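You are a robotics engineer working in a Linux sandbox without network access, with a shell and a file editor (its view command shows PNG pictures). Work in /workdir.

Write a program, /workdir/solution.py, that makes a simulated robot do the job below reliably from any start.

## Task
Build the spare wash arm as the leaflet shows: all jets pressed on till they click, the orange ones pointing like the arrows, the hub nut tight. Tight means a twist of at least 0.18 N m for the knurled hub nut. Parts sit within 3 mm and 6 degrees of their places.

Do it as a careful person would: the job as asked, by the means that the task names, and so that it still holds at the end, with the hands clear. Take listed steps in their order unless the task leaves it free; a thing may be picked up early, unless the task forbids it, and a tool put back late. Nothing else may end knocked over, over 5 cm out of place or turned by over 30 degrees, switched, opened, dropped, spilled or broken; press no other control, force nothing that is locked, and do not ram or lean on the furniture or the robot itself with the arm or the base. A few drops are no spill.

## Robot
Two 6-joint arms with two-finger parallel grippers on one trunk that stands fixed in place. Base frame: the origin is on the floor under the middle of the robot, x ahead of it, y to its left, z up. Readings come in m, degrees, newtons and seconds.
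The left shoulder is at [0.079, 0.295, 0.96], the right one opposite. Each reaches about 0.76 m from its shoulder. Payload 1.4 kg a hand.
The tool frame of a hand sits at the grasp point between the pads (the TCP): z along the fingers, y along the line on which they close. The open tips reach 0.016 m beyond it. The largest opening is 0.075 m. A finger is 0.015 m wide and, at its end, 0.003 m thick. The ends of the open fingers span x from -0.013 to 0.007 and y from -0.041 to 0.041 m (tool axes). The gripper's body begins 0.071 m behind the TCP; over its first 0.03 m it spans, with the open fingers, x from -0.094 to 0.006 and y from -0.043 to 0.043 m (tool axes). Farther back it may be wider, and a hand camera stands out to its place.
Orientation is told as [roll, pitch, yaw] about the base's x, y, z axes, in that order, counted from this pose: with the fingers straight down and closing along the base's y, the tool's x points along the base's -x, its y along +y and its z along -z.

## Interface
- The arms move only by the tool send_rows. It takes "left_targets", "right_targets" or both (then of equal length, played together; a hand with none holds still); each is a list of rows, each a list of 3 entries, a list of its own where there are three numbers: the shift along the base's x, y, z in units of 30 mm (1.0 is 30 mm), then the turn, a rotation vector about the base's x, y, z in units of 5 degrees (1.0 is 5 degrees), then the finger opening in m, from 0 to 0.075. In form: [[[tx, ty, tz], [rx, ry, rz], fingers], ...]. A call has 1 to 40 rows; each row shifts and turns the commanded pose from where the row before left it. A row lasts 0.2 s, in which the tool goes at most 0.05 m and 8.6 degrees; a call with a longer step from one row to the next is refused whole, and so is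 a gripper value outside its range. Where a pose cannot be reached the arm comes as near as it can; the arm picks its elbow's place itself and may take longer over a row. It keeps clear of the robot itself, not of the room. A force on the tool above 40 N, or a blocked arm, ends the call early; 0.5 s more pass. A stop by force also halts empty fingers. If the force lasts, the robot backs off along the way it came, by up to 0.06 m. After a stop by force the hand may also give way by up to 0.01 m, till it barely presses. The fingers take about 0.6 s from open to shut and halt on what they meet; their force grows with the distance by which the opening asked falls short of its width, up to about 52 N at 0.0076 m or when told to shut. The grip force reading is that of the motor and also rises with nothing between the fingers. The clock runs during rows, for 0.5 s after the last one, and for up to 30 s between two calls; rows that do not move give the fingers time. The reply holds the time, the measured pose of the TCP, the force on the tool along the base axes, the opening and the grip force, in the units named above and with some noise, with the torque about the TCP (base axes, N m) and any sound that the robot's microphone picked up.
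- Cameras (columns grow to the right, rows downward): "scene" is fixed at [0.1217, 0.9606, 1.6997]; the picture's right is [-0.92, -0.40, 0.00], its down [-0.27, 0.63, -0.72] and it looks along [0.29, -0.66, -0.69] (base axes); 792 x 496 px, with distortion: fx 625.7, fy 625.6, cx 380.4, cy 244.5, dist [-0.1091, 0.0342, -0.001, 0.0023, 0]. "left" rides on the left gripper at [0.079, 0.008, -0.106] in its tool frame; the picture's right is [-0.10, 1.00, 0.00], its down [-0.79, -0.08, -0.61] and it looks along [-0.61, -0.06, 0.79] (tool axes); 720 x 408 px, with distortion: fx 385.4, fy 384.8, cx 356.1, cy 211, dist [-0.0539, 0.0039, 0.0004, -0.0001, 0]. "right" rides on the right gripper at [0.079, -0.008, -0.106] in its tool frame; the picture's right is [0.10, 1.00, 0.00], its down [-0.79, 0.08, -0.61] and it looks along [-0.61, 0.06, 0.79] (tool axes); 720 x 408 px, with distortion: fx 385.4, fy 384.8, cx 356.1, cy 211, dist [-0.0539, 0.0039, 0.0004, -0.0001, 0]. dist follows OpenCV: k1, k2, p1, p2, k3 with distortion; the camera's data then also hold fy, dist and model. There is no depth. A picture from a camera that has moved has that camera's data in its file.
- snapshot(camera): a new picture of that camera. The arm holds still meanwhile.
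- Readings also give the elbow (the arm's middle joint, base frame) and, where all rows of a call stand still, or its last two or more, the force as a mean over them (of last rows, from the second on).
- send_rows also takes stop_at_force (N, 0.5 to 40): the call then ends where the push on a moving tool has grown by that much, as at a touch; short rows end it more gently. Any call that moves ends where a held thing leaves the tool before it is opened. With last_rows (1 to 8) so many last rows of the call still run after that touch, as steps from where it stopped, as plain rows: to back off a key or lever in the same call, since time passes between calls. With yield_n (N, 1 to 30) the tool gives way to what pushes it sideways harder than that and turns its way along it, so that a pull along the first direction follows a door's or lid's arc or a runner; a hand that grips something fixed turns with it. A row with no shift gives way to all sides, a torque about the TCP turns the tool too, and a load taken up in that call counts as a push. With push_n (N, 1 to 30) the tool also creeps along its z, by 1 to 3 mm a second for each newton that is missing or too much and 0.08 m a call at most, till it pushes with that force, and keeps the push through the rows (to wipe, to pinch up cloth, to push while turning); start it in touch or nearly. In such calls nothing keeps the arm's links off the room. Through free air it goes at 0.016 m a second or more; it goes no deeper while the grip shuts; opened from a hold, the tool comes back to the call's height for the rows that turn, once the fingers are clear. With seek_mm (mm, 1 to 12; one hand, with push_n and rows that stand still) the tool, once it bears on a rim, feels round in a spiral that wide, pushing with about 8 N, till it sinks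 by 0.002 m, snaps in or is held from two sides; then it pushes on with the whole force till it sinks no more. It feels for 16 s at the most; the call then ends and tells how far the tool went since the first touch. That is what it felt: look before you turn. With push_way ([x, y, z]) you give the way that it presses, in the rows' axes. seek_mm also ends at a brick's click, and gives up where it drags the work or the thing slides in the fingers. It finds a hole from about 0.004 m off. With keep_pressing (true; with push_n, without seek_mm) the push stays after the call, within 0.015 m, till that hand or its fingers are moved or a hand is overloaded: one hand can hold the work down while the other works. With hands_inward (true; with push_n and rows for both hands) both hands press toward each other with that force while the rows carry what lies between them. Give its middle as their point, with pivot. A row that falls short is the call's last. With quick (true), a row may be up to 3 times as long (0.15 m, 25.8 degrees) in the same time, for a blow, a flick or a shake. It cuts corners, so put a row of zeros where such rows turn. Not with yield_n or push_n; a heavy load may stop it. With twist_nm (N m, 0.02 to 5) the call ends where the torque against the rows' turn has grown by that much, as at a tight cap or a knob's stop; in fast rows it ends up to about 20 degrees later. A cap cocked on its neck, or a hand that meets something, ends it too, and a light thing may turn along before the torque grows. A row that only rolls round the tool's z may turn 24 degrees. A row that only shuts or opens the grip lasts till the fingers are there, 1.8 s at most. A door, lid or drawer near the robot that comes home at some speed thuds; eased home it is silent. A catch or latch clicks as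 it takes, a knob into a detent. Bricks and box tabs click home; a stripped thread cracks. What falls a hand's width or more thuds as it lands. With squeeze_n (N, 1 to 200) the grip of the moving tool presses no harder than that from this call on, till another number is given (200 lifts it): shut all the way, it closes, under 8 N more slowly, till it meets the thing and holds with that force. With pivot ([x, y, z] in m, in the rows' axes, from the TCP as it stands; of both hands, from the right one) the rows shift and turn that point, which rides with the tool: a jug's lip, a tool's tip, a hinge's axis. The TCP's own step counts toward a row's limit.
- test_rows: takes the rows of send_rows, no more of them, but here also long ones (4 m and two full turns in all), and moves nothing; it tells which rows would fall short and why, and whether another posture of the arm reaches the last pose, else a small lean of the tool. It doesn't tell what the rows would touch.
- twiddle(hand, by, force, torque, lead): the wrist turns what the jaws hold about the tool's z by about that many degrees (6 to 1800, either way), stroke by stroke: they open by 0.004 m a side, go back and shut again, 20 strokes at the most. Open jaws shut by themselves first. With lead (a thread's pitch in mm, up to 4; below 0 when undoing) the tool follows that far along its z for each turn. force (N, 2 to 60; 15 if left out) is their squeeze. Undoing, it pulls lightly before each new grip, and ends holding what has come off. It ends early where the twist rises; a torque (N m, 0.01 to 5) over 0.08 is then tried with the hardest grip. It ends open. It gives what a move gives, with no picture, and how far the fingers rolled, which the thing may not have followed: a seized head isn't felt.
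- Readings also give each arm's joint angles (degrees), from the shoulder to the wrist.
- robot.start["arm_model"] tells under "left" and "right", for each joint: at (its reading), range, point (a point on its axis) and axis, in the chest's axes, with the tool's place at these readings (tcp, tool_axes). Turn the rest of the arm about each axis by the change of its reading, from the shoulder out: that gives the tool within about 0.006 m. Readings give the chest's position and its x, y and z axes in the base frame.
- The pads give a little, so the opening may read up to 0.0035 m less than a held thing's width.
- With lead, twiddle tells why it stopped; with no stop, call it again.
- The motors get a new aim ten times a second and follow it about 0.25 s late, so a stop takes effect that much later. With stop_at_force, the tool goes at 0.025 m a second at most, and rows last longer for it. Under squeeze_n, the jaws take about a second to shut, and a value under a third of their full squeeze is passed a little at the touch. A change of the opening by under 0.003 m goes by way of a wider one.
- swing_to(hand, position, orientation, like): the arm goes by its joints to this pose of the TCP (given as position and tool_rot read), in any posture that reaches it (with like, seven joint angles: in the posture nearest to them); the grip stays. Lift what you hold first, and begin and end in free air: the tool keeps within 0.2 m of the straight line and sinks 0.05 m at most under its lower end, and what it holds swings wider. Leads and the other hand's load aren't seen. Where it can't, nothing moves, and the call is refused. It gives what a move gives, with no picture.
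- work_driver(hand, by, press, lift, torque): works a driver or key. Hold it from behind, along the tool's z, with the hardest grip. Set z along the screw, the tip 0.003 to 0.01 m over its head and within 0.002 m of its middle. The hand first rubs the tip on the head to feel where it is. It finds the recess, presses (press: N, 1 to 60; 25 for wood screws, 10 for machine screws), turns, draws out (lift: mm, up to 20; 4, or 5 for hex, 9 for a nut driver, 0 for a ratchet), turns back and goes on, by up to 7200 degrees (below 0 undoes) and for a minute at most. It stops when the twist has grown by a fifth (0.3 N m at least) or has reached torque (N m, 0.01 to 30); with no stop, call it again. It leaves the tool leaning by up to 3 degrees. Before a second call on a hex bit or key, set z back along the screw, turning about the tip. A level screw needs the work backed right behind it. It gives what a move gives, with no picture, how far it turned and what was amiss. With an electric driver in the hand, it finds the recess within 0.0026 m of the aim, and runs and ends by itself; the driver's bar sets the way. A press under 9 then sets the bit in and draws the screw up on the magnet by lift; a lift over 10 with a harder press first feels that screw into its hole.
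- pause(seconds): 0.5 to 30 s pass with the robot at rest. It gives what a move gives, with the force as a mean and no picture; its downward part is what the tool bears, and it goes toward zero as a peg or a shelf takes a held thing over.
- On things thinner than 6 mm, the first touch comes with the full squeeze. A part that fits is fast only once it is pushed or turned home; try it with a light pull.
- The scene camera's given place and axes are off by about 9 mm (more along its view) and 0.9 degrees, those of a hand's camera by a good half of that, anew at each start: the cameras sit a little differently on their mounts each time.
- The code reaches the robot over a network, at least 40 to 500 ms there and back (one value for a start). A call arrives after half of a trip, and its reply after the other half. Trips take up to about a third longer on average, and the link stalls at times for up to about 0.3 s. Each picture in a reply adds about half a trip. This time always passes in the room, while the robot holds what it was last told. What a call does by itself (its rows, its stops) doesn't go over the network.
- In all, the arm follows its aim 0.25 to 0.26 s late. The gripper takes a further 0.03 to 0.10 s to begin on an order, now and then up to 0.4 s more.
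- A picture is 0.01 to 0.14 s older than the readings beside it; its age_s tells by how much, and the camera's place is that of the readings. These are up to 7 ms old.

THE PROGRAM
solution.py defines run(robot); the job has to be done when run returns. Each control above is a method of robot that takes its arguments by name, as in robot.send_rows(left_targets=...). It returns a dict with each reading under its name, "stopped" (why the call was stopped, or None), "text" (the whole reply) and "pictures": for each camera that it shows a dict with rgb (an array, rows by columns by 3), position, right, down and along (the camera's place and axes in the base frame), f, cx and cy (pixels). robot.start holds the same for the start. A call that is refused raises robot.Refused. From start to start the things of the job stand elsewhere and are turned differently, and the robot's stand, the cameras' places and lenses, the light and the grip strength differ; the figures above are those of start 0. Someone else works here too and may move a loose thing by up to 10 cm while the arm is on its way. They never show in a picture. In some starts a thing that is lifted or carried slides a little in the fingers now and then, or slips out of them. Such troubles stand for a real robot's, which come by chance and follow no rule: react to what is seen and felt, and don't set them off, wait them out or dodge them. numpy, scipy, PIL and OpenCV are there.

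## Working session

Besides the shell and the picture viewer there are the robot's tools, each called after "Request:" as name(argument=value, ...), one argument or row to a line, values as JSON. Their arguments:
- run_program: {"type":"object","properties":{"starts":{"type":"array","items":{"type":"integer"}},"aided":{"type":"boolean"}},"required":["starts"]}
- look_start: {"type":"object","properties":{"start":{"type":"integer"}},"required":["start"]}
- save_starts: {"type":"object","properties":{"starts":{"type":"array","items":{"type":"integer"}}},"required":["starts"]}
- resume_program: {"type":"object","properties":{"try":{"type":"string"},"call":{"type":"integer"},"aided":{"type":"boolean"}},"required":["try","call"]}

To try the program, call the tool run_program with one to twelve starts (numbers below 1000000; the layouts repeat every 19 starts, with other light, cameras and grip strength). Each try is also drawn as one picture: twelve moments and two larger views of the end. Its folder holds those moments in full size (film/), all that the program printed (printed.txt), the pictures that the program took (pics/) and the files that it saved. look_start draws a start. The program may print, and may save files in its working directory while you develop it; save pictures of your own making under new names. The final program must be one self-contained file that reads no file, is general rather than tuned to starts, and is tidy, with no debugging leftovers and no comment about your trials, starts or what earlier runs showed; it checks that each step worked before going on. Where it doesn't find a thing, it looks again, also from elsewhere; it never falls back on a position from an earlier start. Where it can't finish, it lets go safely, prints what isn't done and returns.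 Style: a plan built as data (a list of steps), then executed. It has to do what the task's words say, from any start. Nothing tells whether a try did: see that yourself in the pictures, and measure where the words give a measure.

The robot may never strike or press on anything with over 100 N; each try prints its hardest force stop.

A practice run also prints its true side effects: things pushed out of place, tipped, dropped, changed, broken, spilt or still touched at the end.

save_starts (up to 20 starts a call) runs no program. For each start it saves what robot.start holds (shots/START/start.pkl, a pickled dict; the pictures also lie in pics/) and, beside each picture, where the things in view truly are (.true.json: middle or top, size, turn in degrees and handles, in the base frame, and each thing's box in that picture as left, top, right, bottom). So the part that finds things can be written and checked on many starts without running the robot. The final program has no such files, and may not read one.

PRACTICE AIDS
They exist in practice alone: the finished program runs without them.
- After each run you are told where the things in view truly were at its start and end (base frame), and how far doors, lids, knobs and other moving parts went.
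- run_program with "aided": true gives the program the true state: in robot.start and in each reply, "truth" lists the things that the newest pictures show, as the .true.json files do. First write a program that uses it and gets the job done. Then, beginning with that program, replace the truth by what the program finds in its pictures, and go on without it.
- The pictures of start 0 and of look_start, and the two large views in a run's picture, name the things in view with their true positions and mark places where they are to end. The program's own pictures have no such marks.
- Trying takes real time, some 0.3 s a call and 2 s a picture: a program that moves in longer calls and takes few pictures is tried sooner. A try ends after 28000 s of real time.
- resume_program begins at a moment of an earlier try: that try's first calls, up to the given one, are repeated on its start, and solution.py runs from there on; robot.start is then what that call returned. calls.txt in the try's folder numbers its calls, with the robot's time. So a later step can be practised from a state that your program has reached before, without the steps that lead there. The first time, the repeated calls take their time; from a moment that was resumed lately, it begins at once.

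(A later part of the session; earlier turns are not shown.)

```bash
cd /workdir/runs; sed -n '/^press on round jet 4/,/^press on drive jet 2/p' 030_start193/log.txt | cut -c1-130 | head -90; sed -n '/^put on the hub seal/,/^put on the hub nut/p' 030_start193/log.txt | cut -c1-130 | head -60
```

```text
press on round jet 4 [106 calls 169s cpu 19]
  pick 106 right round jet flat 0.93 [ 598.28 -361.4   743.18] h-0 cost 1.4 y-10 t20 -> y20 t20 False
    settle 2.5
    width 0.018
         118 ['go'] [  1.73  -1.46  37.26  -0.27   0.04 121.04] F [ 3.1  0.6 -0.8]
      look 119 [  1.46  -0.88  36.58  -0.4    0.13 121.07] true ['[119.0 -1.0 61] y-31 T0']
         120 ['line'] [  0.23  -0.14  21.2   -0.21   0.04 121.03] F [-1.1 -0.9  0. ]
      look 121 [  0.1    0.57  21.08  -0.17   0.06 121.09] true ['[118.0 1.0 46] y-31 T0']
         122 ['trim'] [  0.37  -0.47  17.28  -0.6    0.53 120.81] F [-1.3 -0.6 -0.3]
         123 ['trim'] [ -0.21   0.73  14.17  -0.43   0.51 120.61] F [-1.3 -0.6  0. ]
      look 124 [ -0.48   0.91  13.93  -0.35   0.49 120.62] true ['[118.0 1.0 39] y-31 T1']
         125 ['trim'] [ -0.35   1.09  13.45  -0.37   0.37 120.95] F [-0.9 -1.3  0.8]
         126 ['trim'] [ -0.06   1.48  12.32  -0.64   0.35 121.34] F [-1.2  0.3 -0.4]
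         127 ['trim'] [ -0.4    1.84  14.49  -0.59   0.43 121.09] F [ 2.4  2.4 -0.4]
         128 ['trim'] [ -0.69   1.65  11.    -0.62   0.7  120.73] F [-1.5 -0.2 -0.4]
         129 ['trim'] [  0.02  -0.74  10.73  -1.09   1.12 120.81] F [-1.3 -0.7 -0.5]
    lined 129 [  0.02  -0.74  10.73  -1.09   1.12 120.81] inhand [ 0.64 -0.15  0.37  0.01  0.05  0.  ]
         130 ['trim'] [ -0.9    3.54   8.12  -0.4    0.42 120.94] F [ 1.5  0.3 -0.6]
         131 ['trim'] [ -0.98   2.78   7.32  -0.58   0.8  120.68] F [-0.1  0.1  1.1]
         132 ['trim'] [ -1.64   3.99   7.27  -0.34   0.88 120.45] F [ 0.1 -0.1  2.9]
         133 ['trim'] [ -1.21   3.5    7.24  -0.49   0.93 120.84] F [-2.3 -1.1  0.8]
         134 ['trim'] [ -1.58   3.9    7.37  -0.44   1.14 120.59] F [1.  1.3 4.2]
         135 ['trim'] [ -1.19   3.66   7.7   -0.82   1.28 120.77] F [0.7 0.3 0.2]
         136 ['trim'] [ -1.88   3.75   6.99  -0.82   1.63 120.62] F [-3.2 -0.6  0.5]
         137 ['trim'] [ -1.67   3.35   7.72  -1.04   1.75 120.65] F [1.5 0.7 0.5]
         138 ['line'] [  0.49   1.4   23.57   0.08   0.   120.44] F [ 0.2 -0.2 -1.4]
      look 139 [  0.67   1.73  22.92   0.06   0.06 120.36] true ['[119.0 2.0 48] y-32 T0']
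         140 ['trim'] [ -0.73   2.18  22.1    0.49   0.51 119.  ] F [1.1 0.  1.1]
         141 ['trim'] [ -0.51   0.97  14.91  -0.07   1.12 118.86] F [-1.5 -0.4  0.7]
      look 142 [ -0.37   1.51  14.93   0.01   0.97 118.92] true ['[118.0 2.0 40] y-33 T1']
         143 ['trim'] [ -0.44   1.35  14.9    0.06   1.02 118.63] F [-0.8 -0.3  0.3]
         144 ['trim'] [  0.02   0.4   11.03  -0.35   1.27 118.86] F [-2.1 -0.3  0.3]
    lined 144 [  0.02   0.4   11.03  -0.35   1.27 118.86] inhand [ 0.63 -0.15  0.38  0.    0.04  0.  ]
         145 ['trim'] [ -0.18   0.27   4.05  -0.6    1.69 118.61] F [1.6 1.2 0.6]
         146 ['lean_on'] [ -0.24   0.3    2.99  -0.57   1.68 118.55] F [-0.4  0.7  0.7]
      > 147 heard: snap
         147 ['lean_on'] [ -0.33   0.57   0.03  -0.55   1.66 118.57] F [0.3 0.  0. ]
         148 ['lean_on'] [ -0.24   0.29  -0.58  -0.56   1.67 118.56] F [-2.2 -0.7  3.4]
         149 ['lean_on'] [ -0.27   0.36  -0.97  -0.54   1.66 118.55] F [-4.7 -1.6  5.4]
         150 ['lean_on'] [ -0.33   0.52  -1.5   -0.57   1.68 118.55] F [-4.2 -1.3  7.3]
         151 ['lean_on'] [ -0.39   0.66  -1.99  -0.58   1.7  118.54] F [-4.9 -1.9  8.8]
    pressed True [ 0.66  0.39 -1.99] y18 t19 118.5 F 8.8
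         152 ['relax'] [ -0.25   0.18  -0.49  -0.62   1.71 118.57] F [-0.7  0.1 -0.6]
    inspect 155 round jet [-0.11  0.16 -0.67  0.03 -0.02  0.  ] 16.0 ['[65.0 0.0 24] y248 T0', '[-118.0 0.0 24] y129 T0', '[-65.0 
press on drive jet 1 [155 calls 238s cpu 23]
  pick 155 left drive jet flat 0.96 [378.89  59.63 751.96] h-75 cost 1.6 y-75 t15 -> y-0 t15 False
    width 0.0178
         166 ['go'] [ 0.66 -1.06 36.36  0.16  0.05  0.04] F [-5.4  1.2 -1. ]
      look 167 [ 2.01 -0.51 37.81  0.27 -0.07  0.06] true ['[-175.0 7.0 62] y179 T0']
         168 ['line'] [ 1.15 -0.17 25.44  0.16 -0.19 -0.07] F [-1.1  0.2 -0.4]
      look 169 [ 1.8   0.31 25.69  0.11 -0.3   0.06] true ['[-176.0 7.0 50] y179 T0']
         170 ['trim'] [-1.01  0.46 19.85  0.14  0.37  0.94] F [-4.5  0.7 -0.1]
         171 ['trim'] [-1.28  0.56 10.93  0.33  0.96  0.55] F [-5.2  2.1  0.6]
      look 172 [-0.05  0.37 11.51  0.3   0.8   0.62] true ['[-176.0 5.0 36] y180 T1']
    lined 172 [-0.05  0.37 11.51  0.3   0.8   0.62] inhand [ 0.94  0.11  0.71  0.06 -0.16  0.06]
         173 ['trim'] [ 2.17 -0.28  7.75  0.2   0.41  0.46] F [-0.4  0.7  0.7]
         174 ['trim'] [ 3.67 -0.21  7.64  0.31  0.3   0.13] F [-0.7  0.1  2.1]
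         175 ['trim'] [ 3.54 -0.07  7.44  0.37  0.36 -0.32] F [-0.9  0.6  1. ]
         176 ['trim'] [ 3.67 -0.5   7.33  0.3   0.55  0.03] F [-1.7 -0.1  1.4]
         177 ['trim'] [ 3.58 -0.26  7.23  0.38  0.59  0.14] F [-3.1  1.4  3.2]
         178 ['trim'] [ 3.36 -0.29  7.01  0.37  0.61 -0.11] F [-3.8  0.8  1.2]
         179 ['trim'] [ 3.87 -0.46  7.41  0.34  0.57  0.03] F [-1.1  1.   3. ]
         180 ['trim'] [ 3.07 -0.49  6.98  0.29  0.66  0.32] F [-0.9  0.6  0.2]
         181 ['line'] [-0.02 -0.01 22.49 -0.   -0.26  0.07] F [ 0.8  0.1 -0.3]
      look 182 [ 0.64 -0.15 22.91 -0.02 -0.24  0.09] true ['[-175.0 6.0 47] y179 T0']
         183 ['trim'] [-0.21  0.51 16.15  0.2   0.03 -0.21] F [-4.3  1.7  0.1]
         184 ['trim'] [ 1.17 -0.09 17.33  0.06 -0.2  -0.01] F [ 1.  -0.1  1.4]
      look 185 [ 1.56 -0.21 17.33  0.08 -0.18  0.04] true ['[-175.0 7.0 41] y179 T0']
         186 ['trim'] [ 0.01 -0.27 12.04  0.17  0.33  0.34] F [-2.5  0.7  0.2]
    lined 186 [ 0.01 -0.27 12.04  0.17  0.33  0.34] inhand [ 1.    0.13  0.59  0.07 -0.03  0.  ]
         187 ['trim'] [ 2.2  -0.7   7.4   0.25  0.35  0.12] F [ 0.9 -0.3  1.5]
         188 ['trim'] [ 2.68 -0.68  7.17  0.33  0.26 -0.25] F [-0.8 -1.   3. ]
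         189 ['trim'] [ 3.01 -0.44  7.27  0.42  0.25 -0.65] F [ 2.7 -0.7  5.7]
         190 ['trim'] [ 2.94 -0.39  6.76  0.43  0.26 -0.53] F [ 0.  -0.5  5.1]
         191 ['trim'] [ 3.32 -0.63  7.16  0.37  0.23 -0.48] F [1.4 0.  2.8]
         192 ['trim'] [ 2.91 -0.31  6.86  0.45  0.27 -0.13] F [-1.8  0.2  1. ]
         193 ['trim'] [ 3.83 -0.68  6.84  0.46  0.14  0.01] F [ 0.7 -0.1  5.1]
         194 ['trim'] [ 3.69 -0.39  7.07  0.55  0.21  0.33] F [-1.3  0.4  1.5]
         195 ['line'] [ 0.44 -0.14 22.94  0.17 -0.14  0.02] F [ 4.6 -2.3  0. ]
      look 196 [ 0.44 -0.79 23.14  0.15 -0.1  -0.02] true ['[-174.0 5.0 47] y179 T0']
         197 ['trim'] [ 0.95 -0.42 19.44  0.3  -0.12 -0.68] F [-1.   0.8  0.3]
         198 ['trim'] [ 0.65 -0.28 16.21  0.37  0.11 -0.07] F [ 0.  -0.1  0.5]
      look 199 [ 1.52 -0.36 16.65  0.32 -0.06  0.16] true ['[-175.0 6.0 41] y179 T0']
         200 ['trim'] [-0.23 -0.68 12.87  0.41  0.28  0.07] F [-2.6  1.3  0.4]
    lined 200 [-0.23 -0.68 12.87  0.41  0.28  0.07] inhand [ 0.99  0.1   0.6   0.07 -0.05  0.1 ]
         201 ['trim'] [ 0.82 -0.65  6.03  0.57  0.49 -0.32] F [-0.2  1.5  0.4]
         202 ['lean_on'] [ 0.65 -0.83  2.94  0.58  0.49 -0.32] F [-0.5  0.8  0.7]
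      > 203 heard: snap
         203 ['lean_on'] [ 0.87 -0.84 -0.28  0.58  0.49 -0.35] F [0.4 0.4 0.8]
         204 ['lean_on'] [ 0.95 -0.85 -0.78  0.58  0.49 -0.36] F [-1.3  0.5  4.3]
put on the hub seal [307 calls 479s cpu 42]
  pick 307 left hub seal flat 0.73 [522.71 261.52 750.37] h-1 cost 4.6 y-11 t35 -> y-50 t35 False
    width 0.0348
         319 ['go'] [-0.09 -1.59 52.5   0.26  0.1  50.48] F [-1.4  1.9 -0.3]
      look 320 [-0.17 -0.58 52.23  0.83  0.01 50.59] true ['[-2.0 -2.0 93] y264 T1']
         321 ['line'] [ 0.71 -2.21 36.41 -0.01  0.31 50.21] F [-1.4  1.8  1.2]
      look 322 [ 0.76 -1.68 36.49  0.11  0.44 50.29] true ['[-1.0 -3.0 77] y264 T1']
         323 ['trim'] [-0.53 -2.4  31.86  0.06  0.92 50.36] F [-1.1  2.4 -0.2]
         324 ['trim'] [ 1.13  0.32 29.06  0.79  0.6  49.49] F [ 0.7 -0.6  0.4]
      look 325 [ 1.35  0.78 28.77  0.74  0.67 49.54] true ['[-1.0 -1.0 70] y263 T2']
         326 ['trim'] [-0.12 -0.29 28.51  0.72  1.08 49.57] F [-1.3  1.9 -0.5]
    lined 326 [-0.12 -0.29 28.51  0.72  1.08 49.57] inhand [-0.24  0.01 -0.28  0.41 -0.15 -0.  ]
         327 ['trim'] [ 0.84  0.89 22.36  0.88  1.18 49.18] F [-1.6  0.9  0.4]
         328 ['trim'] [ 1.64  1.45 21.64  0.85  1.06 49.27] F [-1.4  1.4 -0.1]
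         329 ['trim'] [ 0.89  0.78 22.32  0.88  1.37 48.91] F [-1.8  1.8  0. ]
         330 ['lean_on'] [ 1.06  0.94 22.21  0.88  1.36 48.93] F [-0.2  0.7  0. ]
         331 ['trim'] [ 1.11  1.46 21.5   1.1   1.32 48.75] F [ 1.6 -0.7  0.9]
         332 ['trim'] [ 1.13  0.97 21.82  0.88  1.36 48.97] F [ 1.6 -1.3 -1.4]
         333 ['trim'] [ 0.91  1.11 19.84  1.    1.4  48.86] F [ 1.1 -1.6  0. ]
         334 ['trim'] [ 0.97  0.79 20.08  0.87  1.4  48.93] F [-0.5  0.2 -0.4]
         335 ['line'] [ 2.15  0.34 38.94  0.14 -0.05 50.41] F [ 1.2 -1.3 -0.2]
      look 336 [ 2.68  0.52 39.38  0.2  -0.21 50.49] true ['[1.0 -1.0 80] y264 T1']
         337 ['trim'] [ 0.58  0.04 34.9   0.19  0.55 50.88] F [-2.4  1.8 -0.7]
         338 ['trim'] [ 0.26 -0.49 31.73  0.11  0.84 50.78] F [ 1.1 -0.4  0. ]
      look 339 [ 0.26 -0.07 31.46  0.14  0.9  50.87] true ['[-2.0 -1.0 72] y264 T1']
    lined 339 [ 0.26 -0.07 31.46  0.14  0.9  50.87] inhand [-0.23  0.02 -0.29  0.38 -0.2   0.  ]
         340 ['trim'] [ 0.22  0.41 22.12  0.2   1.31 50.65] F [-1.8  2.2 -0.2]
         341 ['lean_on'] [ 0.95  0.78 21.    0.23  1.09 50.58] F [-0.3  1.   1. ]
         342 ['trim'] [ 1.12  0.84 20.35  0.34  1.23 50.39] F [-0.7  0.8 -0.4]
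         343 ['trim'] [ 0.82  0.64 21.39  0.41  1.45 50.01] F [-3.1  3.1 -0.2]
         344 ['lean_on'] [ 0.87  0.69 21.39  0.42  1.45 49.99] F [-0.7  0.6  0.8]
         345 ['lean_on'] [ 1.45  1.23 21.56  0.47  1.27 50.02] F [0.  0.4 0.3]
         346 ['line'] [ 1.55 -0.5  39.12  0.21 -0.07 50.59] F [ 2.6 -2.2  0.1]
      look 347 [ 2.01 -0.32 39.47  0.21 -0.16 50.58] true ['[0.0 -2.0 80] y264 T1']
         348 ['trim'] [ 1.31  0.72 37.69  0.96  0.34 49.35] F [0.3 0.2 0.1]
         349 ['trim'] [ 0.36 -0.48 30.05  0.76  1.03 49.  ] F [-1.4  2.  -1.2]
      look 350 [ 0.41  0.21 30.31  0.84  1.05 49.1 ] true ['[-2.0 -2.0 71] y262 T2']
    lined 350 [ 0.41  0.21 30.31  0.84  1.05 49.1 ] inhand [-0.23  0.01 -0.3   0.38 -0.24 -0.  ]
         351 ['trim'] [ 1.91  1.99 22.61  1.04  1.12 48.65] F [-2.9  1.3  0. ]
         352 ['trim'] [ 1.59  1.28 22.72  0.87  1.22 48.8 ] F [-0.3 -1.3  0. ]
         353 ['trim'] [ 2.14  1.41 20.06  0.8   1.36 48.57] F [-1.4  1.  -0.7]
         354 ['trim'] [ 2.04  1.56 22.4   0.93  1.44 48.31] F [-1.5  2.  -0.7]
         355 ['trim'] [ 2.56  2.56 28.25  1.15  1.44 48.05] F [-0.2 -1.2  0.1]
         356 ['trim'] [ 2.78  1.53 22.    0.25  1.95 49.11] F [-1.2  0.6  1. ]
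         357 ['trim'] [ 2.09  1.28 25.02  0.4   2.25 48.72] F [ 0.5 -0.7 -0.6]
         358 ['trim'] [ 2.09  0.57 23.05 -0.07  2.5  49.25] F [-1.   0.7 -0.5]
         359 ['line'] [ 2.49 -0.08 39.61  0.07 -0.18 50.46] F [ 1.6  0.  -1.2]
      look 360 [ 2.62  0.71 40.15  0.11 -0.21 50.55] true ['[2.0 0.0 81] y264 T1']
         361 ['trim'] [ 1.9   0.86 36.89  0.54  0.24 49.63] F [-0.1 -0.4  0.2]
         362 ['trim'] [ 0.57  0.16 28.47  0.45  1.26 49.34] F [-2.   1.3 -0.5]
      look 363 [ 0.42  0.68 28.52  0.54  1.33 49.4 ] true ['[0.0 0.0 69] y263 T2']
    lined 363 [ 0.42  0.68 28.52  0.54  1.33 49.4 ] inhand [-0.24  0.02 -0.27  0.39 -0.14  0.  ]
         364 ['trim'] [ 1.97  1.64 23.79  0.31  1.15 49.83] F [-1.7  1.8  0.3]
         365 ['trim'] [ 0.89  0.55 22.08  0.14  1.72 49.72] F [-2.4  3.1  0.4]
         366 ['lean_on'] [ 0.39  0.09 18.7   0.05  2.01 49.71] F [-1.2  0.7 -0.1]
         367 ['line'] [ 1.57  0.05  6.69  0.19 -0.25 50.54] F [-0.5 -0.3  0. ]
         368 ['lean_on'] [ 1.58  0.06  6.62  0.19 -0.26 50.56] F [ 0.3 -1.   0. ]
         369 ['lean_on'] [ 1.59  0.17  6.09  0.22 -0.35 50.55] F [1.3 0.  3.5]
         370 ['lean_on'] [ 1.57  0.47  6.02  0.22 -0.38 50.63] F [-0.4 -0.6  5.3]
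         371 ['lean_on'] [ 1.81  0.72  5.7   0.25 -0.48 50.64] F [-1.5  1.6  5.7]
```

```bash
cd /workdir/dev; wc -l p[0-9]*_*.py; cat p1_base.py p6_hand.py
```

```text
    88 p1_base.py
   270 p2_edges.py
   171 p3_shapes.py
    42 p3_shapes0.py
    79 p4_arm.py
    94 p5_belief.py
   173 p6_hand.py
   137 p6a_parts.py
   211 p7_bench.py
   127 p8_ways.py
   213 p8a_choices.py
   557 p9_skills.py
    55 p9a_main.py
  2217 total
from collections import namedtuple
from copy import deepcopy
from functools import lru_cache, partial

import cv2
import numpy as np

UP = np.array([0.0, 0.0, 1.0])
DICE = np.random.default_rng(0)


# ---------------------------------------------------------------- poses (4 x 4, metres, radians)

def rot(vector):
    return cv2.Rodrigues(np.asarray(vector, float))[0]


def rot_vector(matrix):
    axis = np.array([matrix[2, 1] - matrix[1, 2], matrix[0, 2] - matrix[2, 0], matrix[1, 0] - matrix[0, 1]]) / 2
    sine, cosine = np.linalg.norm(axis), (np.trace(matrix) - 1) / 2
    if sine < 1e-9:
        return axis if cosine > 0 else cv2.Rodrigues(np.ascontiguousarray(matrix))[0].ravel()
    return axis / sine * np.arctan2(sine, cosine)


def pose(position=(0, 0, 0), matrix=None):
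    result = np.eye(4)
    result[:3, 3] = position
    if matrix is not None:
        result[:3, :3] = matrix
    return result


def flat_pose(x, y, z, yaw):
    return pose((x, y, z), rot((0, 0, yaw)))


def inv(frame):
    return pose(-frame[:3, :3].T @ frame[:3, 3], frame[:3, :3].T)


def apply(frame, points):
    return np.asarray(points, float) @ frame[:3, :3].T + frame[:3, 3]


def nudge(step):
    """The pose for six numbers: a shift and a rotation vector."""
    return pose(step[:3], rot(step[3:]))


def gap(a, b):
    """The six numbers with a @ nudge(gap) == b."""
    between = inv(a) @ b
    return np.r_[between[:3, 3], rot_vector(between[:3, :3])]


def carry_spread(frame):
    """Maps a small step told in the outer axes of a frame to the same step in its own axes."""
    back = inv(frame)
    result = np.zeros((6, 6))
    result[:3, :3] = result[3:, 3:] = back[:3, :3]
    result[:3, 3:] = np.cross(back[:3, 3], back[:3, :3].T).T
    return result


def shifted(frame, shift):
    return pose(frame[:3, 3] + shift, frame[:3, :3])


def yaw_of(frame):
    return np.arctan2(frame[1, 0], frame[0, 0])


def lean_of(frame):
    return np.arccos(np.clip(frame[2, 2], -1, 1))


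def wrap(angle):
    return (angle + np.pi) % (2 * np.pi) - np.pi


def unit(vectors):
    return vectors / np.maximum(np.linalg.norm(vectors, axis=-1, keepdims=True), 1e-12)


def spread(shift, turn_degrees):
    """A covariance from standard deviations in metres and degrees (one number, or three, each)."""
    return np.diag(np.r_[np.ones(3) * shift, np.ones(3) * np.radians(turn_degrees)] ** 2)


# ---------------------------------------------------------------- moving a hand and looking with it

class Trouble(Exception):
    """A step did not work this time."""


def between(start, end, shares):
    """Poses along the straight way from one pose to another."""
    turn = rot_vector(start[:3, :3].T @ end[:3, :3])
    return [pose(start[:3, 3] + share * (end[:3, 3] - start[:3, 3]), start[:3, :3] @ rot(share * turn)) for share in shares]


def row_count(start, end, stride, degrees=6.0):
    step = gap(start, end)
    return int(max(np.linalg.norm(step[:3]) / stride, np.degrees(np.linalg.norm(step[3:])) / degrees)) + 1


# A held part: its kind, its place in the tool's axes as last seen, and that place as it was grasped.
Load = namedtuple("Load", "kind place grasped")


class Hand:
    """One arm. Its joints stay behind their command by their friction, so each is led by that much."""

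    SLACK = np.radians([0.2, 0.92, 0.3, 0.2, 0.26, 0.3])
    LAST_ROLL = np.radians([0, 0, 0, 0, 0, 2])  # the arm ignores a very small last step of its command, so moves end on this one
    SCATTER = np.radians([0.12, 0.18, 0.24, 0.2, 0.13, 0.15])
    LEAST_STEP = np.radians(0.25)
    HELD_FAST, HELD_LOOSELY = spread((0.0008, 0.0005, 0.0006), (0.6, 0.6, 0.6)), spread((0.003, 0.0006, 0.003), (2, 9, 2))

    def __init__(self, robot, side, belief):
        self.robot, self.side, self.belief, self.linkage = robot, side, belief, belief.linkages[side]
        self.sign = 1 if side == "left" else -1
        self.aim, self.opening, self.snaps = self.linkage.tool, WIDEST, 0
        self.told_mount = inv(self.linkage.tool) @ Picture(robot.start["pictures"][side]).told
        self.mount, self.load, self.parked = self.told_mount, None, False
        self.tried = []  # the grasps that have failed since the last one that held
        self.take(robot.start)

    @property
    def joints(self):
        return self.belief.joints[self.side]

    @property
    def tool(self):
        return self.belief.tool(self.side)[0]

    @property
    def push(self):
        """The force with which the hand presses down."""
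        return self.reply[self.side + "_ft_force"][2]

    @property
    def twist(self):
        """The torque with which the hand turns clockwise, as seen from above."""
        return self.reply[self.side + "_wrist_torque"][2]

    def joints_for(self, tools):
        return self.belief.true_joints(self.side, tools) - self.belief.offsets(self.side)

    def listen(self, reply):
        heard = " ".join(line for line in reply["text"].splitlines() if line.startswith("heard"))
        self.snaps += "snap" in heard or "click" in heard
        return reply

    def take(self, reply):
        self.reply, self.width = self.listen(reply), reply[self.side + "_grip_width"]
        self.belief.moved(self.side, self.linkage.inverse(read_pose(reply, self.side)))
        return reply

    def send(self, aims, **options):
        """Plays commanded poses as rows; tells whether they ran to their end."""
        rows, before, whole = [], self.aim, True
        for aim in aims:
            count = row_count(before, aim, 0.048, 8.3)
            shift, turn = aim[:3, 3] - before[:3, 3], np.degrees(rot_vector(aim[:3, :3] @ before[:3, :3].T))
            rows += [[(shift / 0.03 / count).tolist(), (turn / 5 / count).tolist(), float(self.opening)]] * count
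            before = aim
        while rows and whole:
            reply = self.take(self.robot.send_rows(**{self.side + "_targets": rows[:40]}, **options))
            rows, whole = rows[40:], not reply["stopped"] and "short by" not in reply["text"]
        self.aim, self.parked = before if whole else read_pose(self.reply, self.side), False
        if self.load and self.width < self.load.kind.radius:
            name, self.load = self.load.kind.name, None
            raise Trouble(f"the {name} slipped out of the fingers")
        return whole

    def lead(self, path, free=True):
        """Takes the joints through these readings; in free air, corrects the remembered command by where they come to rest."""
        aims, at = [], self.joints
        for joints in path:
            way = np.sign(joints - at) * (np.abs(joints - at) > np.radians(0.04))
            if not aims:
                aims.append(at + self.SLACK * way)
            aims.append(joints + self.SLACK * way)
            at = np.where(way == 0, at, joints)
        last_roll = self.LAST_ROLL * (way[5] or 1)
        if not self.send([self.linkage.forward(aim)[0] for aim in aims + [aims[-1] - last_roll, aims[-1]]]):
            raise Trouble("the arm was stopped on its way")
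        if free:
            miss = (path[-1] - self.joints) * np.abs(way)
            share = np.clip(np.abs(miss).max() / np.radians(2), 0.3, 1)
            self.aim = self.linkage.forward(aims[-1] - share * miss)[0]

    def follow(self, tools, free=True):
        self.lead(self.belief.readings_for(self.side, tools), free)

    def line(self, goal, stride=0.012, free=True):
        start = self.tool
        count = row_count(start, goal, stride, 5.0) + 1
        self.follow(between(start, goal, np.arange(1, count + 1) / count), free)

    def trim(self, goal, point, weights, free=True):
        """Moves a point of the tool toward its goal with only those joints that gain more than they scatter."""
        tool = self.tool
        scale = np.diag(weights) @ np.kron(np.eye(2), tool[:3, :3]) @ carry_spread(pose(point))
        error, slopes = scale @ gap(tool, goal), scale @ self.linkage.forward(self.joints)[1]
        options = []
        for choice in range(1, 64):
            moving = np.flatnonzero([choice >> j & 1 for j in range(6)])
            some = slopes[:, moving]
            step = np.linalg.solve(some.T @ some + 2e-4 * np.eye(len(moving)), some.T @ error)
            step = np.sign(step) * np.maximum(np.abs(step), self.LEAST_STEP)
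            options.append((np.sum((error - some @ step) ** 2) + np.sum((some * self.SCATTER[moving]) ** 2), moving, step))
        _, moving, step = min(options, key=lambda option: option[0])
        joints = self.joints.copy()
        joints[moving] += step - np.sign(step) * np.radians(0.08)
        self.lead([joints], free)

    def lean_on(self, depth):
        """Sets the command deeper, straight down; the soft joints make a push of that."""
        down = read_pose(self.reply, self.side)[:3, :3] @ self.tool[2, :3] * -depth
        count = int(abs(depth) / 0.006) + 1
        self.send([shifted(self.aim, down * min(row / count, 1)) for row in range(1, count + 3)])

    def roll(self, degrees, per_row, **options):
        """Turns the last joint alone, clockwise as seen from above; tells whether it turned all the way."""
        count = int(abs(degrees) / per_row) + 1
        return self.send([self.aim @ flat_pose(0, 0, 0, np.radians(degrees) * min(row / count, 1)) for row in range(1, count + 2)], **options)

    def relax(self):
        """Takes all force off."""
        self.send(between(self.aim, read_pose(self.reply, self.side), (0.5, 1, 1)))

    def grip(self, opening):
        self.opening = opening
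        self.send([self.aim] * 3)

    def picture(self):
        """A new picture."""
        picture = Picture(self.listen(self.robot.snapshot(camera=self.side))["pictures"][self.side])
        self.belief.moved(self.side, self.linkage.inverse(picture.told @ inv(self.told_mount)))
        return picture

    def find_fingers(self):
        """Measures where the camera truly sits on the hand, by the outline of the fingers."""
        expected = inv(self.told_mount)
        carry = carry_spread(expected)
        return seek_outline(self.picture(), lambda eye: finger_edges(self.width), expected, carry @ spread(0.005, 0.35) @ carry.T)

    def find_load(self, picture):
        """Measures how the held part sits in the fingers; tells whether it was made out."""
        kind, _, grasped = self.load
        carry = carry_spread(pose(-UP * kind.height / 2)) @ np.kron(np.eye(2), grasped[:3, :3].T)
        spin = spread(0, (0, 0, 5 if kind is DRIVE_JET else 0))
        fits = [seek_outline(picture, partial(part_edges, kind), inv(self.mount) @ grasped, carry @ doubt @ carry.T + spin)
                for doubt in (self.HELD_FAST, self.HELD_LOOSELY)]
        fit = fits[1] if fits[1].support > fits[0].support + 0.08 else fits[0]
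        if fit.support > 0.4:
            self.load = Load(kind, self.mount @ fit.place, grasped)
        return fit.support > 0.4
```

```bash
cd /workdir/dev; cat p9_skills.py
```

```text
# ---------------------------------------------------------------- going places and looking round

# Points to look at, in the board's axes for the right hand: a first round, and one for what that has missed.
FIRST_ROUND = [(0.14, -0.13), (0.1, 0.01), (0.3, 0.01), (0.34, -0.13)]
SECOND_ROUND = [(0.0, -0.1), (0.0, 0.07), (0.2, 0.1), (0.43, 0.03), (0.43, -0.12), (0.22, -0.08)]
OVERVIEWS = [((0.38, 0.14, 1.0), -0.25, 0.1), ((0.48, 0.08, 1.0), -0.3, 0.35), ((0.34, 0.2, 1.02), 0.0, 0.0)]


def go(bench, hand, goal):
    if "board" in bench.found:
        hand.follow(route(hand, room_on(bench), goal))
    else:
        hand.follow(swing(hand, hand.tool, goal))


def park(bench, hand):
    if not hand.parked:
        go(bench, hand, pose((0.27, hand.sign * 0.36, 0.98), tool_axes(0, 0)))
        hand.parked = True


def travel(bench, hand, goal):
    """Takes a hand to a pose, with the other one out of its way."""
    for other in bench.hands:
        if other is not hand:
            park(bench, other)
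    go(bench, hand, goal)


def overview_pose(hand, position, yaw, tilt):
    return pose(np.multiply(position, (1, hand.sign, 1)), tool_axes(hand.sign * yaw, tilt))


def find_work(bench, hand):
    """Looks from above till the board and the wash arm are made out."""
    for view in OVERVIEWS:
        travel(bench, hand, overview_pose(hand, *view))
        picture = bench.look(hand)
        if {"board", "wash"} <= picture.made_out:
            return bench.take_stock(picture)
        if "board" in picture.made_out:
            bench.found.discard("wash")
    raise Trouble("the board and the wash arm were not made out")


def look_at(bench, hand, point, on_deck=False):
    travel(bench, hand, view_pose(hand, point, 0.33, bench.board[2, 3] + 0.12))
    picture = bench.look(hand)
    bench.take_stock(picture, on_deck)
    return picture


def survey(bench, hand):
    """Measures a hand's camera and joints, and notes the parts on its side."""
    fits = []
    for view in OVERVIEWS:
        travel(bench, hand, overview_pose(hand, *view))
        fits.append(hand.find_fingers())
        if fits[-1].support > 0.8:
            break
    hand.mount = inv(max(fits, key=lambda fit: fit.support).place)
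    find_work(bench, hand)
    for along, across in FIRST_ROUND:
        look_at(bench, hand, apply(bench.board, (-hand.sign * along, across, 0)))


def look_for(bench, kind):
    """Looks round, nearest first, till all parts of a kind are noted."""
    for on_deck, views in enumerate((FIRST_ROUND, SECOND_ROUND + FIRST_ROUND)):
        for hand in sorted(bench.hands, key=lambda hand: hand.parked):
            points = [apply(bench.board, (-hand.sign * along, across, 0)) for along, across in views]
            for point in sorted(points, key=lambda point, start=hand.tool[:3, 3]: np.linalg.norm(point - start)):
                if len(bench.parts(kind)) >= max(bench.wanted(kind) - bench.missing[kind], 1):
                    return
                look_at(bench, hand, point, on_deck)
    bench.missing[kind] = bench.wanted(kind) - len(bench.parts(kind))
    if not bench.parts(kind):
        raise Trouble(f"no {kind.name} was found")


# ---------------------------------------------------------------- picking up and setting down

def aim_again(bench, hand, part, goal):
    """A closer look at the part that is to be picked up; gives it, and the grasp moved along with it."""
    picture = bench.look(hand)
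    seen = make_out(picture, part.kind, middle_of(part.kind, part.place), bench.height_at, part)
    bench.forget(part)
    if seen:
        bench.note(seen)
        step = gap(part.place, seen.place)
        if np.linalg.norm(step[:3]) < 0.012 and np.linalg.norm(step[3:6 if part.kind is DRIVE_JET else 5]) < 0.3 and seen.stance == part.stance:
            turn = wrap(heading_of(seen.place) - heading_of(part.place)) if part.kind is DRIVE_JET or part.stance == "lying" else 0
            return seen, flat_pose(*middle_of(part.kind, seen.place), turn) @ shifted(goal, -middle_of(part.kind, part.place))
    bench.take_stock(picture)
    raise Trouble(f"the {part.kind.name} does not lie as noted")


def settle(hand, goal, tolerance, free=True):
    """Brings the fingertips to their goal; tells how far off they are at last."""
    for tries in range(5):
        error = np.linalg.norm((apply(hand.tool, UP * TIP) - apply(goal, UP * TIP)) @ goal[:3, :3] * (1, 0.6, 1))
        if error < tolerance or tries == 4:
            return error
        hand.trim(goal, UP * TIP, (1, 1, 1, 0.02, 0.02, 0.02), free)


def back_off(hand, height):
    hand.line(raised(hand, hand.tool, hand.tool[2, 3] + height))


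def pick(bench, move, part):
    hand, kind, goal = move.hand, part.kind, move.tool
    hand.opening = move.opening
    hand.tried.append(goal)
    travel(bench, hand, backed_off(goal))
    part, goal = aim_again(bench, hand, part, goal)
    hand.line(shifted(goal, UP * 0.025))
    part, goal = aim_again(bench, hand, part, goal)
    hand.line(goal, 0.008)
    if settle(hand, goal, 0.0015) > 0.004:
        raise Trouble(f"the fingers did not get down to the {kind.name}")
    if kind.height < 0.01 and hand.tool[2, 3] > goal[2, 3] - 0.0005:
        hand.lean_on(0.003)
    held = inv(hand.tool) @ part.place
    hand.grip(0.0)
    if not 2 * kind.radius - 0.005 < hand.width < move.opening - 0.009:
        hand.grip(move.opening)
        raise Trouble(f"the fingers missed the {kind.name}")
    held = shifted(held, -middle_of(kind, held) * (0, 1, 0))
    hand.load = Load(kind, held, held)
    for each in bench.hands:
        each.snaps, each.tried = 0, []
    bench.forget(part)
    back_off(hand, 0.03)


def let_go(hand):
    hand.relax()
    hand.load = None
    hand.grip(min(hand.width + 0.014, WIDEST))


def set_down(bench, hand, axes, spot):
    kind, spot = hand.load.kind, apply(inv(bench.board), spot)

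    def goal():
        tool = rest_pose(kind, hand.load.place, axes, apply(bench.board, spot))
        return shifted(tool, UP * max(-room_on(bench).clearance(tool[None], hand_points(hand.width))[0][0], 0))

    travel(bench, hand, shifted(goal(), UP * 0.025))
    bench.look(hand)
    hand.line(goal(), 0.008)
    if hand.tool[2, 3] > goal()[2, 3] + 0.001:
        hand.lean_on(0.004)
    middle = middle_of(kind, hand.tool @ hand.load.place)
    let_go(hand)
    start = hand.tool
    hand.follow(between(start, shifted(start, UP * 0.025), (0.3, 0.6, 1)) + between(shifted(start, UP * 0.025), backed_off(start), (0.3, 0.6, 1)))
    picture = bench.look(hand)
    seen = make_out(picture, kind, middle, bench.height_at)
    if seen:
        bench.note(seen)
    else:
        bench.take_stock(picture)


def tell_ends(bench, part):
    """Looks at an end of a round jet that lies on its side, since from above both ends look alike."""
    middle, axis = middle_of(part.kind, part.place), part.place[:3, 2]
    hand = bench.nearest_hand(middle)
    travel(bench, hand, view_pose(hand, middle, 0.28, bench.board[2, 3] + 0.09, (axis - UP, -axis - UP)))
    picture = bench.look(hand)
    seen = make_out(picture, part.kind, middle_of(part.kind, part.place), bench.height_at, part)
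    bench.forget(part)
    if not seen:
        bench.take_stock(picture)
        raise Trouble(f"the {part.kind.name} does not lie as noted")
    bench.note(seen)
    return seen


def relay(bench, part, seat, reserved=()):
    if part.kind is ROUND_JET and part.stance == "lying":
        part = tell_ends(bench, part)
    move = relay_move(bench, part, seat, reserved)
    pick(bench, move, part)
    set_down(bench, move.hand, move.end_axes, move.spot)


def recover(bench):
    """After a trouble: frees the hands, with no part left in them."""
    for hand in bench.hands:
        if not hand.parked and "board" in bench.found:
            hand.relax()
            if hand.opening == 0 and (not hand.load or hand.snaps):
                let_go(hand)
            room = room_on(bench)
            if np.minimum(*room.clearance(hand.tool[None], hand_points(hand.width, hand.load)))[0] < 0.02:
                back_off(hand, 0.055)
    for hand in sorted(bench.hands, key=lambda hand: hand.parked):
        if "board" in bench.found and "wash" not in bench.found:
            find_work(bench, hand)
        if hand.load:
            set_down(bench, hand, *nearest_rest(bench, hand))


# ---------------------------------------------------------------- drawing the wash arm near

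HUB = Kind("hub", HUB_RADIUS, 0.016, 0.0, 0.0, "grey")


def take_hold(bench, kind, place, stations=()):
    """Closes a hand round something on the wash arm, in a way that also works at the stations; gives that hand."""
    moves = []
    for hand in bench.hands:
        tables = [grasp_table(hand, room_on(bench, wash=wash), kind, wash @ place) for wash in (bench.wash, *stations)]
        cost = sum(table.cost for table in tables) + nozzle_cost(kind)
        best = best_of(cost)
        moves.append((cost[best], hand, inv(bench.wash) @ tables[0].tools[best], tables[0].openings[best]))
    cost, hand, grasp, opening = min(moves, key=lambda move: move[0])
    if cost > NEVER:
        raise Trouble(f"the {kind.name} cannot be reached")
    hand.opening = opening
    travel(bench, hand, backed_off(bench.wash @ grasp))
    bench.watch(hand)
    hand.line(shifted(bench.wash @ grasp, UP * 0.025))
    bench.watch(hand)
    hand.line(bench.wash @ grasp, 0.008)
    settle(hand, bench.wash @ grasp, 0.0015)
    held = inv(hand.tool) @ bench.wash @ place
    hand.grip(0.0)
    bench.belief.loosen("wash", 0.001, 0.5)
    if abs(hand.width - 2 * kind.radius) > 0.005:
        raise Trouble(f"the fingers missed the {kind.name}")
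    return hand, shifted(held, -middle_of(kind, held) * (0, 1, 0))


def slide_wash(bench, station):
    """Takes the wash arm by its hub, or by the nut on it, and slides it to a station."""
    stack = [seat[2, 3] + kind.height for kind, seat in bench.mounted if kind.bore]
    kind, handle = (HUB, pose(UP * max([0.034] + stack))) if bench.wanted(NUT) else bench.mounted[-1]
    hand, held = take_hold(bench, kind, handle, [station])
    try:
        hand.line(station @ handle @ inv(held), 0.006, free=False)
    finally:
        now = hand.tool @ held @ inv(handle)
        bench.belief.put("wash", now[0, 3], now[1, 3], yaw_of(now))
        bench.belief.loosen("wash", 0.003, 2)
    let_go(hand)
    back_off(hand, 0.045)
    bench.watch(hand)


def draw_near(bench, points, tilt, spare):
    """Slides the wash arm till these points of it are in reach with the fingers leaned by tilt, or spare more."""
    station = None
    for _ in range(14):
        if within_reach(bench, bench.wash[None], points, tilt + spare, 0)[0] and abs(np.sin(yaw_of(inv(bench.board) @ bench.wash))) < 0.4:
            return
        for kind in filter(bench.wanted, STOCK):
            look_for(bench, kind)
        station = best_station(bench, points, tilt) if station is None else station
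        in_the_way = blockers(bench, station)
        if in_the_way:
            part = min(in_the_way, key=lambda part: part.place[0, 3])
            along = 0 if part.kind.bore else 0.12 * np.sign(apply(inv(station), part.place[:3, 3])[0])
            lane = [post for wash in between(bench.wash, station, np.linspace(0, 1, 6)) for post in wash_posts(wash, [])]
            relay(bench, part, station @ seat_for(bench, part.kind, along, DECK), lane)
        else:
            slide_wash(bench, station)
            station = None
    raise Trouble("the wash arm could not be brought within reach")


def reach_pegs(bench, spare_degrees=5):
    free = [along for along in INNER_PEGS + OUTER_PEGS if all(seat[0, 3] != along for _, seat in bench.mounted)]
    draw_near(bench, [(along, 0, 0.05) for along in free], np.radians(25), np.radians(spare_degrees))


def reach_hub(bench, spare_degrees=0):
    draw_near(bench, [(0, 0, 0.065)], 0.0, np.radians(spare_degrees))


def keep_in_reach(bench, kind):
    """Draws the wash arm near again if it has come to lie too far off for a kind of part."""
    if kind.bore:
        reach_hub(bench, spare_degrees=25)
    else:
        reach_pegs(bench, spare_degrees=10)


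# ---------------------------------------------------------------- fitting the parts

# Where to aim beside the seat, in the tool's axes, each time that a part has met the rim.
FEELERS = np.array([(0, 0, 0), (0, 0, 0), (1.5, 0, 0), (-1.5, 0, 0), (0, 1.5, 0), (0, -1.5, 0)]) / 1000
CENTRING = (1, 1, 0.3, 0.02, 0.02, 0.005)
ENTERED = 0.005


def seat_for(bench, kind, along, height):
    return flat_pose(along, 0, height, arrow_heading(along, bench.sense) if kind is DRIVE_JET else 0)


def rim_over(kind, seat):
    """How high the top of the peg or the hub stands over a seat."""
    return (HUB_TOP if kind.bore else PEG_TOP) - seat[2, 3]


class Fitting:
    """A held part on its way down a peg or the hub."""

    def __init__(self, bench, hand, seat, yaw):
        self.bench, self.hand, self.seat, self.yaw, self.kind = bench, hand, seat, yaw, hand.load.kind
        self.rim, self.aside = rim_over(self.kind, seat), np.zeros(3)

    def target(self, height=0.0):
        return shifted(self.bench.wash @ self.seat, self.aside + UP * height)

    def goal(self, height):
        target, back = self.target(height), inv(self.hand.load.place)
        spin = 0 if self.kind is DRIVE_JET else self.yaw - tool_yaw(target @ back)
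        return target @ flat_pose(0, 0, 0, spin) @ back

    def offset(self):
        """The step from the seat to the held part."""
        return gap(self.target(), self.hand.tool @ self.hand.load.place)

    def entered(self):
        return self.offset()[2] < self.rim - ENTERED or self.bench.clicked

    def look(self):
        if "load" not in self.bench.watch(self.hand).made_out:
            raise Trouble(f"the {self.kind.name} was not made out in the fingers")

    def step_to(self, height, free=True):
        weights = CENTRING[:5] + (0.03,) if self.kind is DRIVE_JET else CENTRING
        self.hand.trim(self.goal(height), self.hand.load.place[:3, 3], weights, free)

    def line_up(self, free):
        self.hand.line(self.goal(self.rim + 0.014), 0.008, free)
        self.look()
        for height in (0.009, 0.005):
            self.step_to(self.rim + height)
        self.look()
        for _ in range(5):
            offset = self.offset()
            if np.hypot(*offset[:2]) < 0.001 and (self.kind is not DRIVE_JET or abs(offset[5]) < np.radians(1.5)):
                break
            self.step_to(self.rim + 0.004)

    def sink(self):
        """Lowers the part from just over the rim, and leans on it only while it is centred."""
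        leans = 0
        for number in range(8):
            if self.entered() or leans == 3:
                return
            if number == 0 or np.hypot(*self.offset()[:2]) > 0.0012:
                self.step_to(self.rim - ENTERED, free=False)
            else:
                self.hand.lean_on(0.004)
                leans += 1

    def enter(self):
        """Gets the part over the rim of its peg or the hub."""
        travel(self.bench, self.hand, self.goal(self.rim + 0.03))
        self.look()
        tips = apply(inv(self.hand.load.place), FINGER_PAD[:2])[:, 2].min()
        if tips < (-0.003 if self.kind.bore else 0.0) or max(shortfall(self.hand, self.goal(h)) for h in (0, self.rim + 0.014)) > 0.05:
            raise Trouble(f"the {self.kind.name} sits badly in the fingers")
        for number, feeler in enumerate(FEELERS):
            self.aside = self.hand.tool[:3, :3] @ feeler * (1, 1, 0)
            self.line_up(free=number == 0)
            self.sink()
            self.bench.belief.loosen("wash", 0.001, 0.5)
            if self.entered():
                return
        raise Trouble(f"the {self.kind.name} did not go on")

    def press(self, done, most):
        """Presses in small steps till done, with no more than so many newtons."""
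        for _ in range(14):
            if done() or self.hand.push > most:
                break
            self.hand.lean_on(0.005)
        return done()

    def click_home(self):
        self.press(lambda: self.bench.clicked and self.hand.push > 8, 25)
        if not self.bench.clicked and self.offset()[2] > 0.002:
            raise Trouble(f"the {self.kind.name} did not click")

    def slide_home(self):
        """Slides a ring down the hub; where it catches, eases off and centres it again."""
        low = self.rim - ENTERED if self.kind is NUT else 0.002
        for _ in range(3):
            if self.kind is not NUT:
                self.hand.line(self.goal(0), 0.006, free=False)
            if self.press(lambda: self.offset()[2] < low and self.hand.push > 4, 14):
                return
            self.hand.relax()
            height = self.offset()[2] + 0.003
            self.look()
            for _ in range(2):
                self.step_to(height, free=False)
        raise Trouble(f"the {self.kind.name} stuck on the hub")


def fetch(bench, kind, seat):
    """Gets a part into a hand so that it can go on its seat."""
    for _ in range(5):
        look_for(bench, kind)
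        part = min(bench.parts(kind), key=lambda part: apply(inv(bench.wash), part.place[:3, 3])[0])
        move = direct_move(bench, part, bench.wash @ seat)
        if move.cost < NEVER:
            pick(bench, move, part)
            return Fitting(bench, move.hand, seat, tool_yaw(move.end_axes))
        relay(bench, part, bench.wash @ seat)
    raise Trouble(f"the {kind.name} could not be brought within reach")


def part_on(bench, kind, seat):
    """Looks at a peg or the hub from aslant; gives the place of the part that is on it, or None."""
    point = apply(bench.wash, seat[:3, 3])
    hand = bench.nearest_hand(point)
    travel(bench, hand, view_pose(hand, point, 0.25, bench.board[2, 3] + 0.11, circle(0.7, 24)[0] - UP))
    picture = bench.watch(hand)
    for share, looseness in ((0, 1), (0.4, 1), (0.8, 1), (1, 3)):
        higher = shifted(seat, UP * share * rim_over(kind, seat))
        step = bench.inspect(picture, kind, higher, looseness)
        if step is not None:
            return higher @ nudge(step)
    return None


def is_down(kind, seat, place):
    """Whether a part has gone as far down its peg or the hub as it should by pressing."""
    allowed = rim_over(kind, seat) - ENTERED + 0.002 if kind is NUT else 0.003 if kind.bore else 0.0015
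    return place is not None and place[2, 3] - seat[2, 3] < allowed


def put_on(bench, kind, seat, left):
    """Takes a part, loose or left on its peg or the hub, and presses it down; gives its place as then seen, or None."""
    if left is None:
        keep_in_reach(bench, kind)
        fitting = fetch(bench, kind, seat)
    else:
        hand, held = take_hold(bench, kind, left)
        hand.load = Load(kind, held, held)
        fitting = Fitting(bench, hand, seat, tool_yaw(hand.tool))
    if left is None or not fitting.entered():
        fitting.enter()
    if kind.bore:
        fitting.slide_home()
    else:
        fitting.click_home()
    felt = shifted(seat, UP * fitting.offset()[2] * (kind is NUT))
    let_go(fitting.hand)
    bench.belief.loosen("wash", 0.0015, 0.7)
    bench.mounted.append((kind, felt))
    try:
        back_off(fitting.hand, 0.055 if kind.bore else 0.04)
        step = bench.inspect(bench.watch(fitting.hand), kind, felt)
    finally:
        bench.mounted.pop()
    return None if step is None else felt @ nudge(step)


def fit_part(bench, kind, along, height):
    """Puts a part on its seat and makes sure that it is there."""
    seat = seat_for(bench, kind, along, height)
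    place = part_on(bench, kind, seat) if bench.retrying else None
    if not (is_down(kind, seat, place) if kind.bore else bench.clicked):
        place = put_on(bench, kind, seat, place)
        if not is_down(kind, seat, place) and (kind.bore or not bench.clicked):
            raise Trouble(f"the {kind.name} does not sit on its place")
    bench.mounted.append((kind, shifted(seat, UP * (place[2, 3] - height)) if kind is NUT else seat))
    for hand in bench.hands:
        hand.snaps = 0


# ---------------------------------------------------------------- tightening the nut

FIRM = 0.42  # N m as read: well above what the task asks, even with the wrist's own friction taken off
STROKE = 170


def measure_nut(bench, hand):
    """Looks at the nut between the open fingers and notes its height on the hub."""
    kind, seat = bench.mounted[-1]
    step = bench.inspect(bench.watch(hand), kind, seat)
    if step is None:
        raise Trouble("the nut is not seen on the hub")
    bench.mounted[-1] = kind, shifted(seat, UP * step[2])
    return seat[2, 3] + step[2]


def wind_up(hand, room_left):
    """Turns on in small steps till the twist is firm; gives the twist reached."""
    twists = [0.0, 0.0]
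    for _ in range(min(int(room_left / 1.5), 20)):
        hand.roll(1.5, 2)
        twists.append(hand.twist)
        if min(twists[-2:]) > FIRM or twists[-1] > 1.5 * FIRM:
            break
    return min(twists[-2:])


def stroke(hand, nearly_down):
    """Turns the held nut on by a stroke, or back where it binds too early; gives the twist reached."""
    hand.lean_on(0.028)
    first = hand.joints[5]
    if hand.roll(STROKE, 5, twist_nm=0.15):
        return 0.0
    turned = abs(np.degrees(hand.joints[5] - first))
    if not nearly_down:
        hand.roll(-turned - 20, 5, twist_nm=0.5)
        return 0.0
    hand.lean_on(0.028)
    return wind_up(hand, STROKE + 20 - turned)


def tighten(bench, height):
    """Screws the nut down stroke by stroke, pressing on it so that the wash arm stays put."""
    reach_hub(bench)
    hand = bench.nearest_hand(bench.wash[:3, 3])

    def goal():
        towards = bench.wash[:3, 3] - hand.linkage.foot
        return pose(apply(bench.wash, (0, 0, height + 0.005 + TIP)), tool_axes(np.arctan2(towards[1], towards[0]) + np.radians(STROKE / 2), 0))

    hand.opening = 2 * NUT.radius + 0.014
    travel(bench, hand, raised(hand, goal(), goal()[2, 3] + 0.03))
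    for _ in range(14):
        nearly_down = measure_nut(bench, hand) < height + 0.005
        hand.line(goal(), 0.008)
        settle(hand, goal(), 0.0012)
        hand.grip(0.0)
        if abs(hand.width - 2 * NUT.radius) > 0.004:
            raise Trouble("the fingers missed the nut")
        twist = stroke(hand, nearly_down)
        let_go(hand)
        bench.belief.loosen("wash", 0.002, 2)
        if twist > FIRM:
            back_off(hand, 0.04)
            if measure_nut(bench, hand) > height + 0.003:
                raise Trouble("the nut jams before it is down")
            print(f"The hub nut holds {twist:.2f} N m.")
            return
        hand.line(goal())
    raise Trouble("the nut does not get tight")


def clear_hands(bench):
    for hand in bench.hands:
        park(bench, hand)
```

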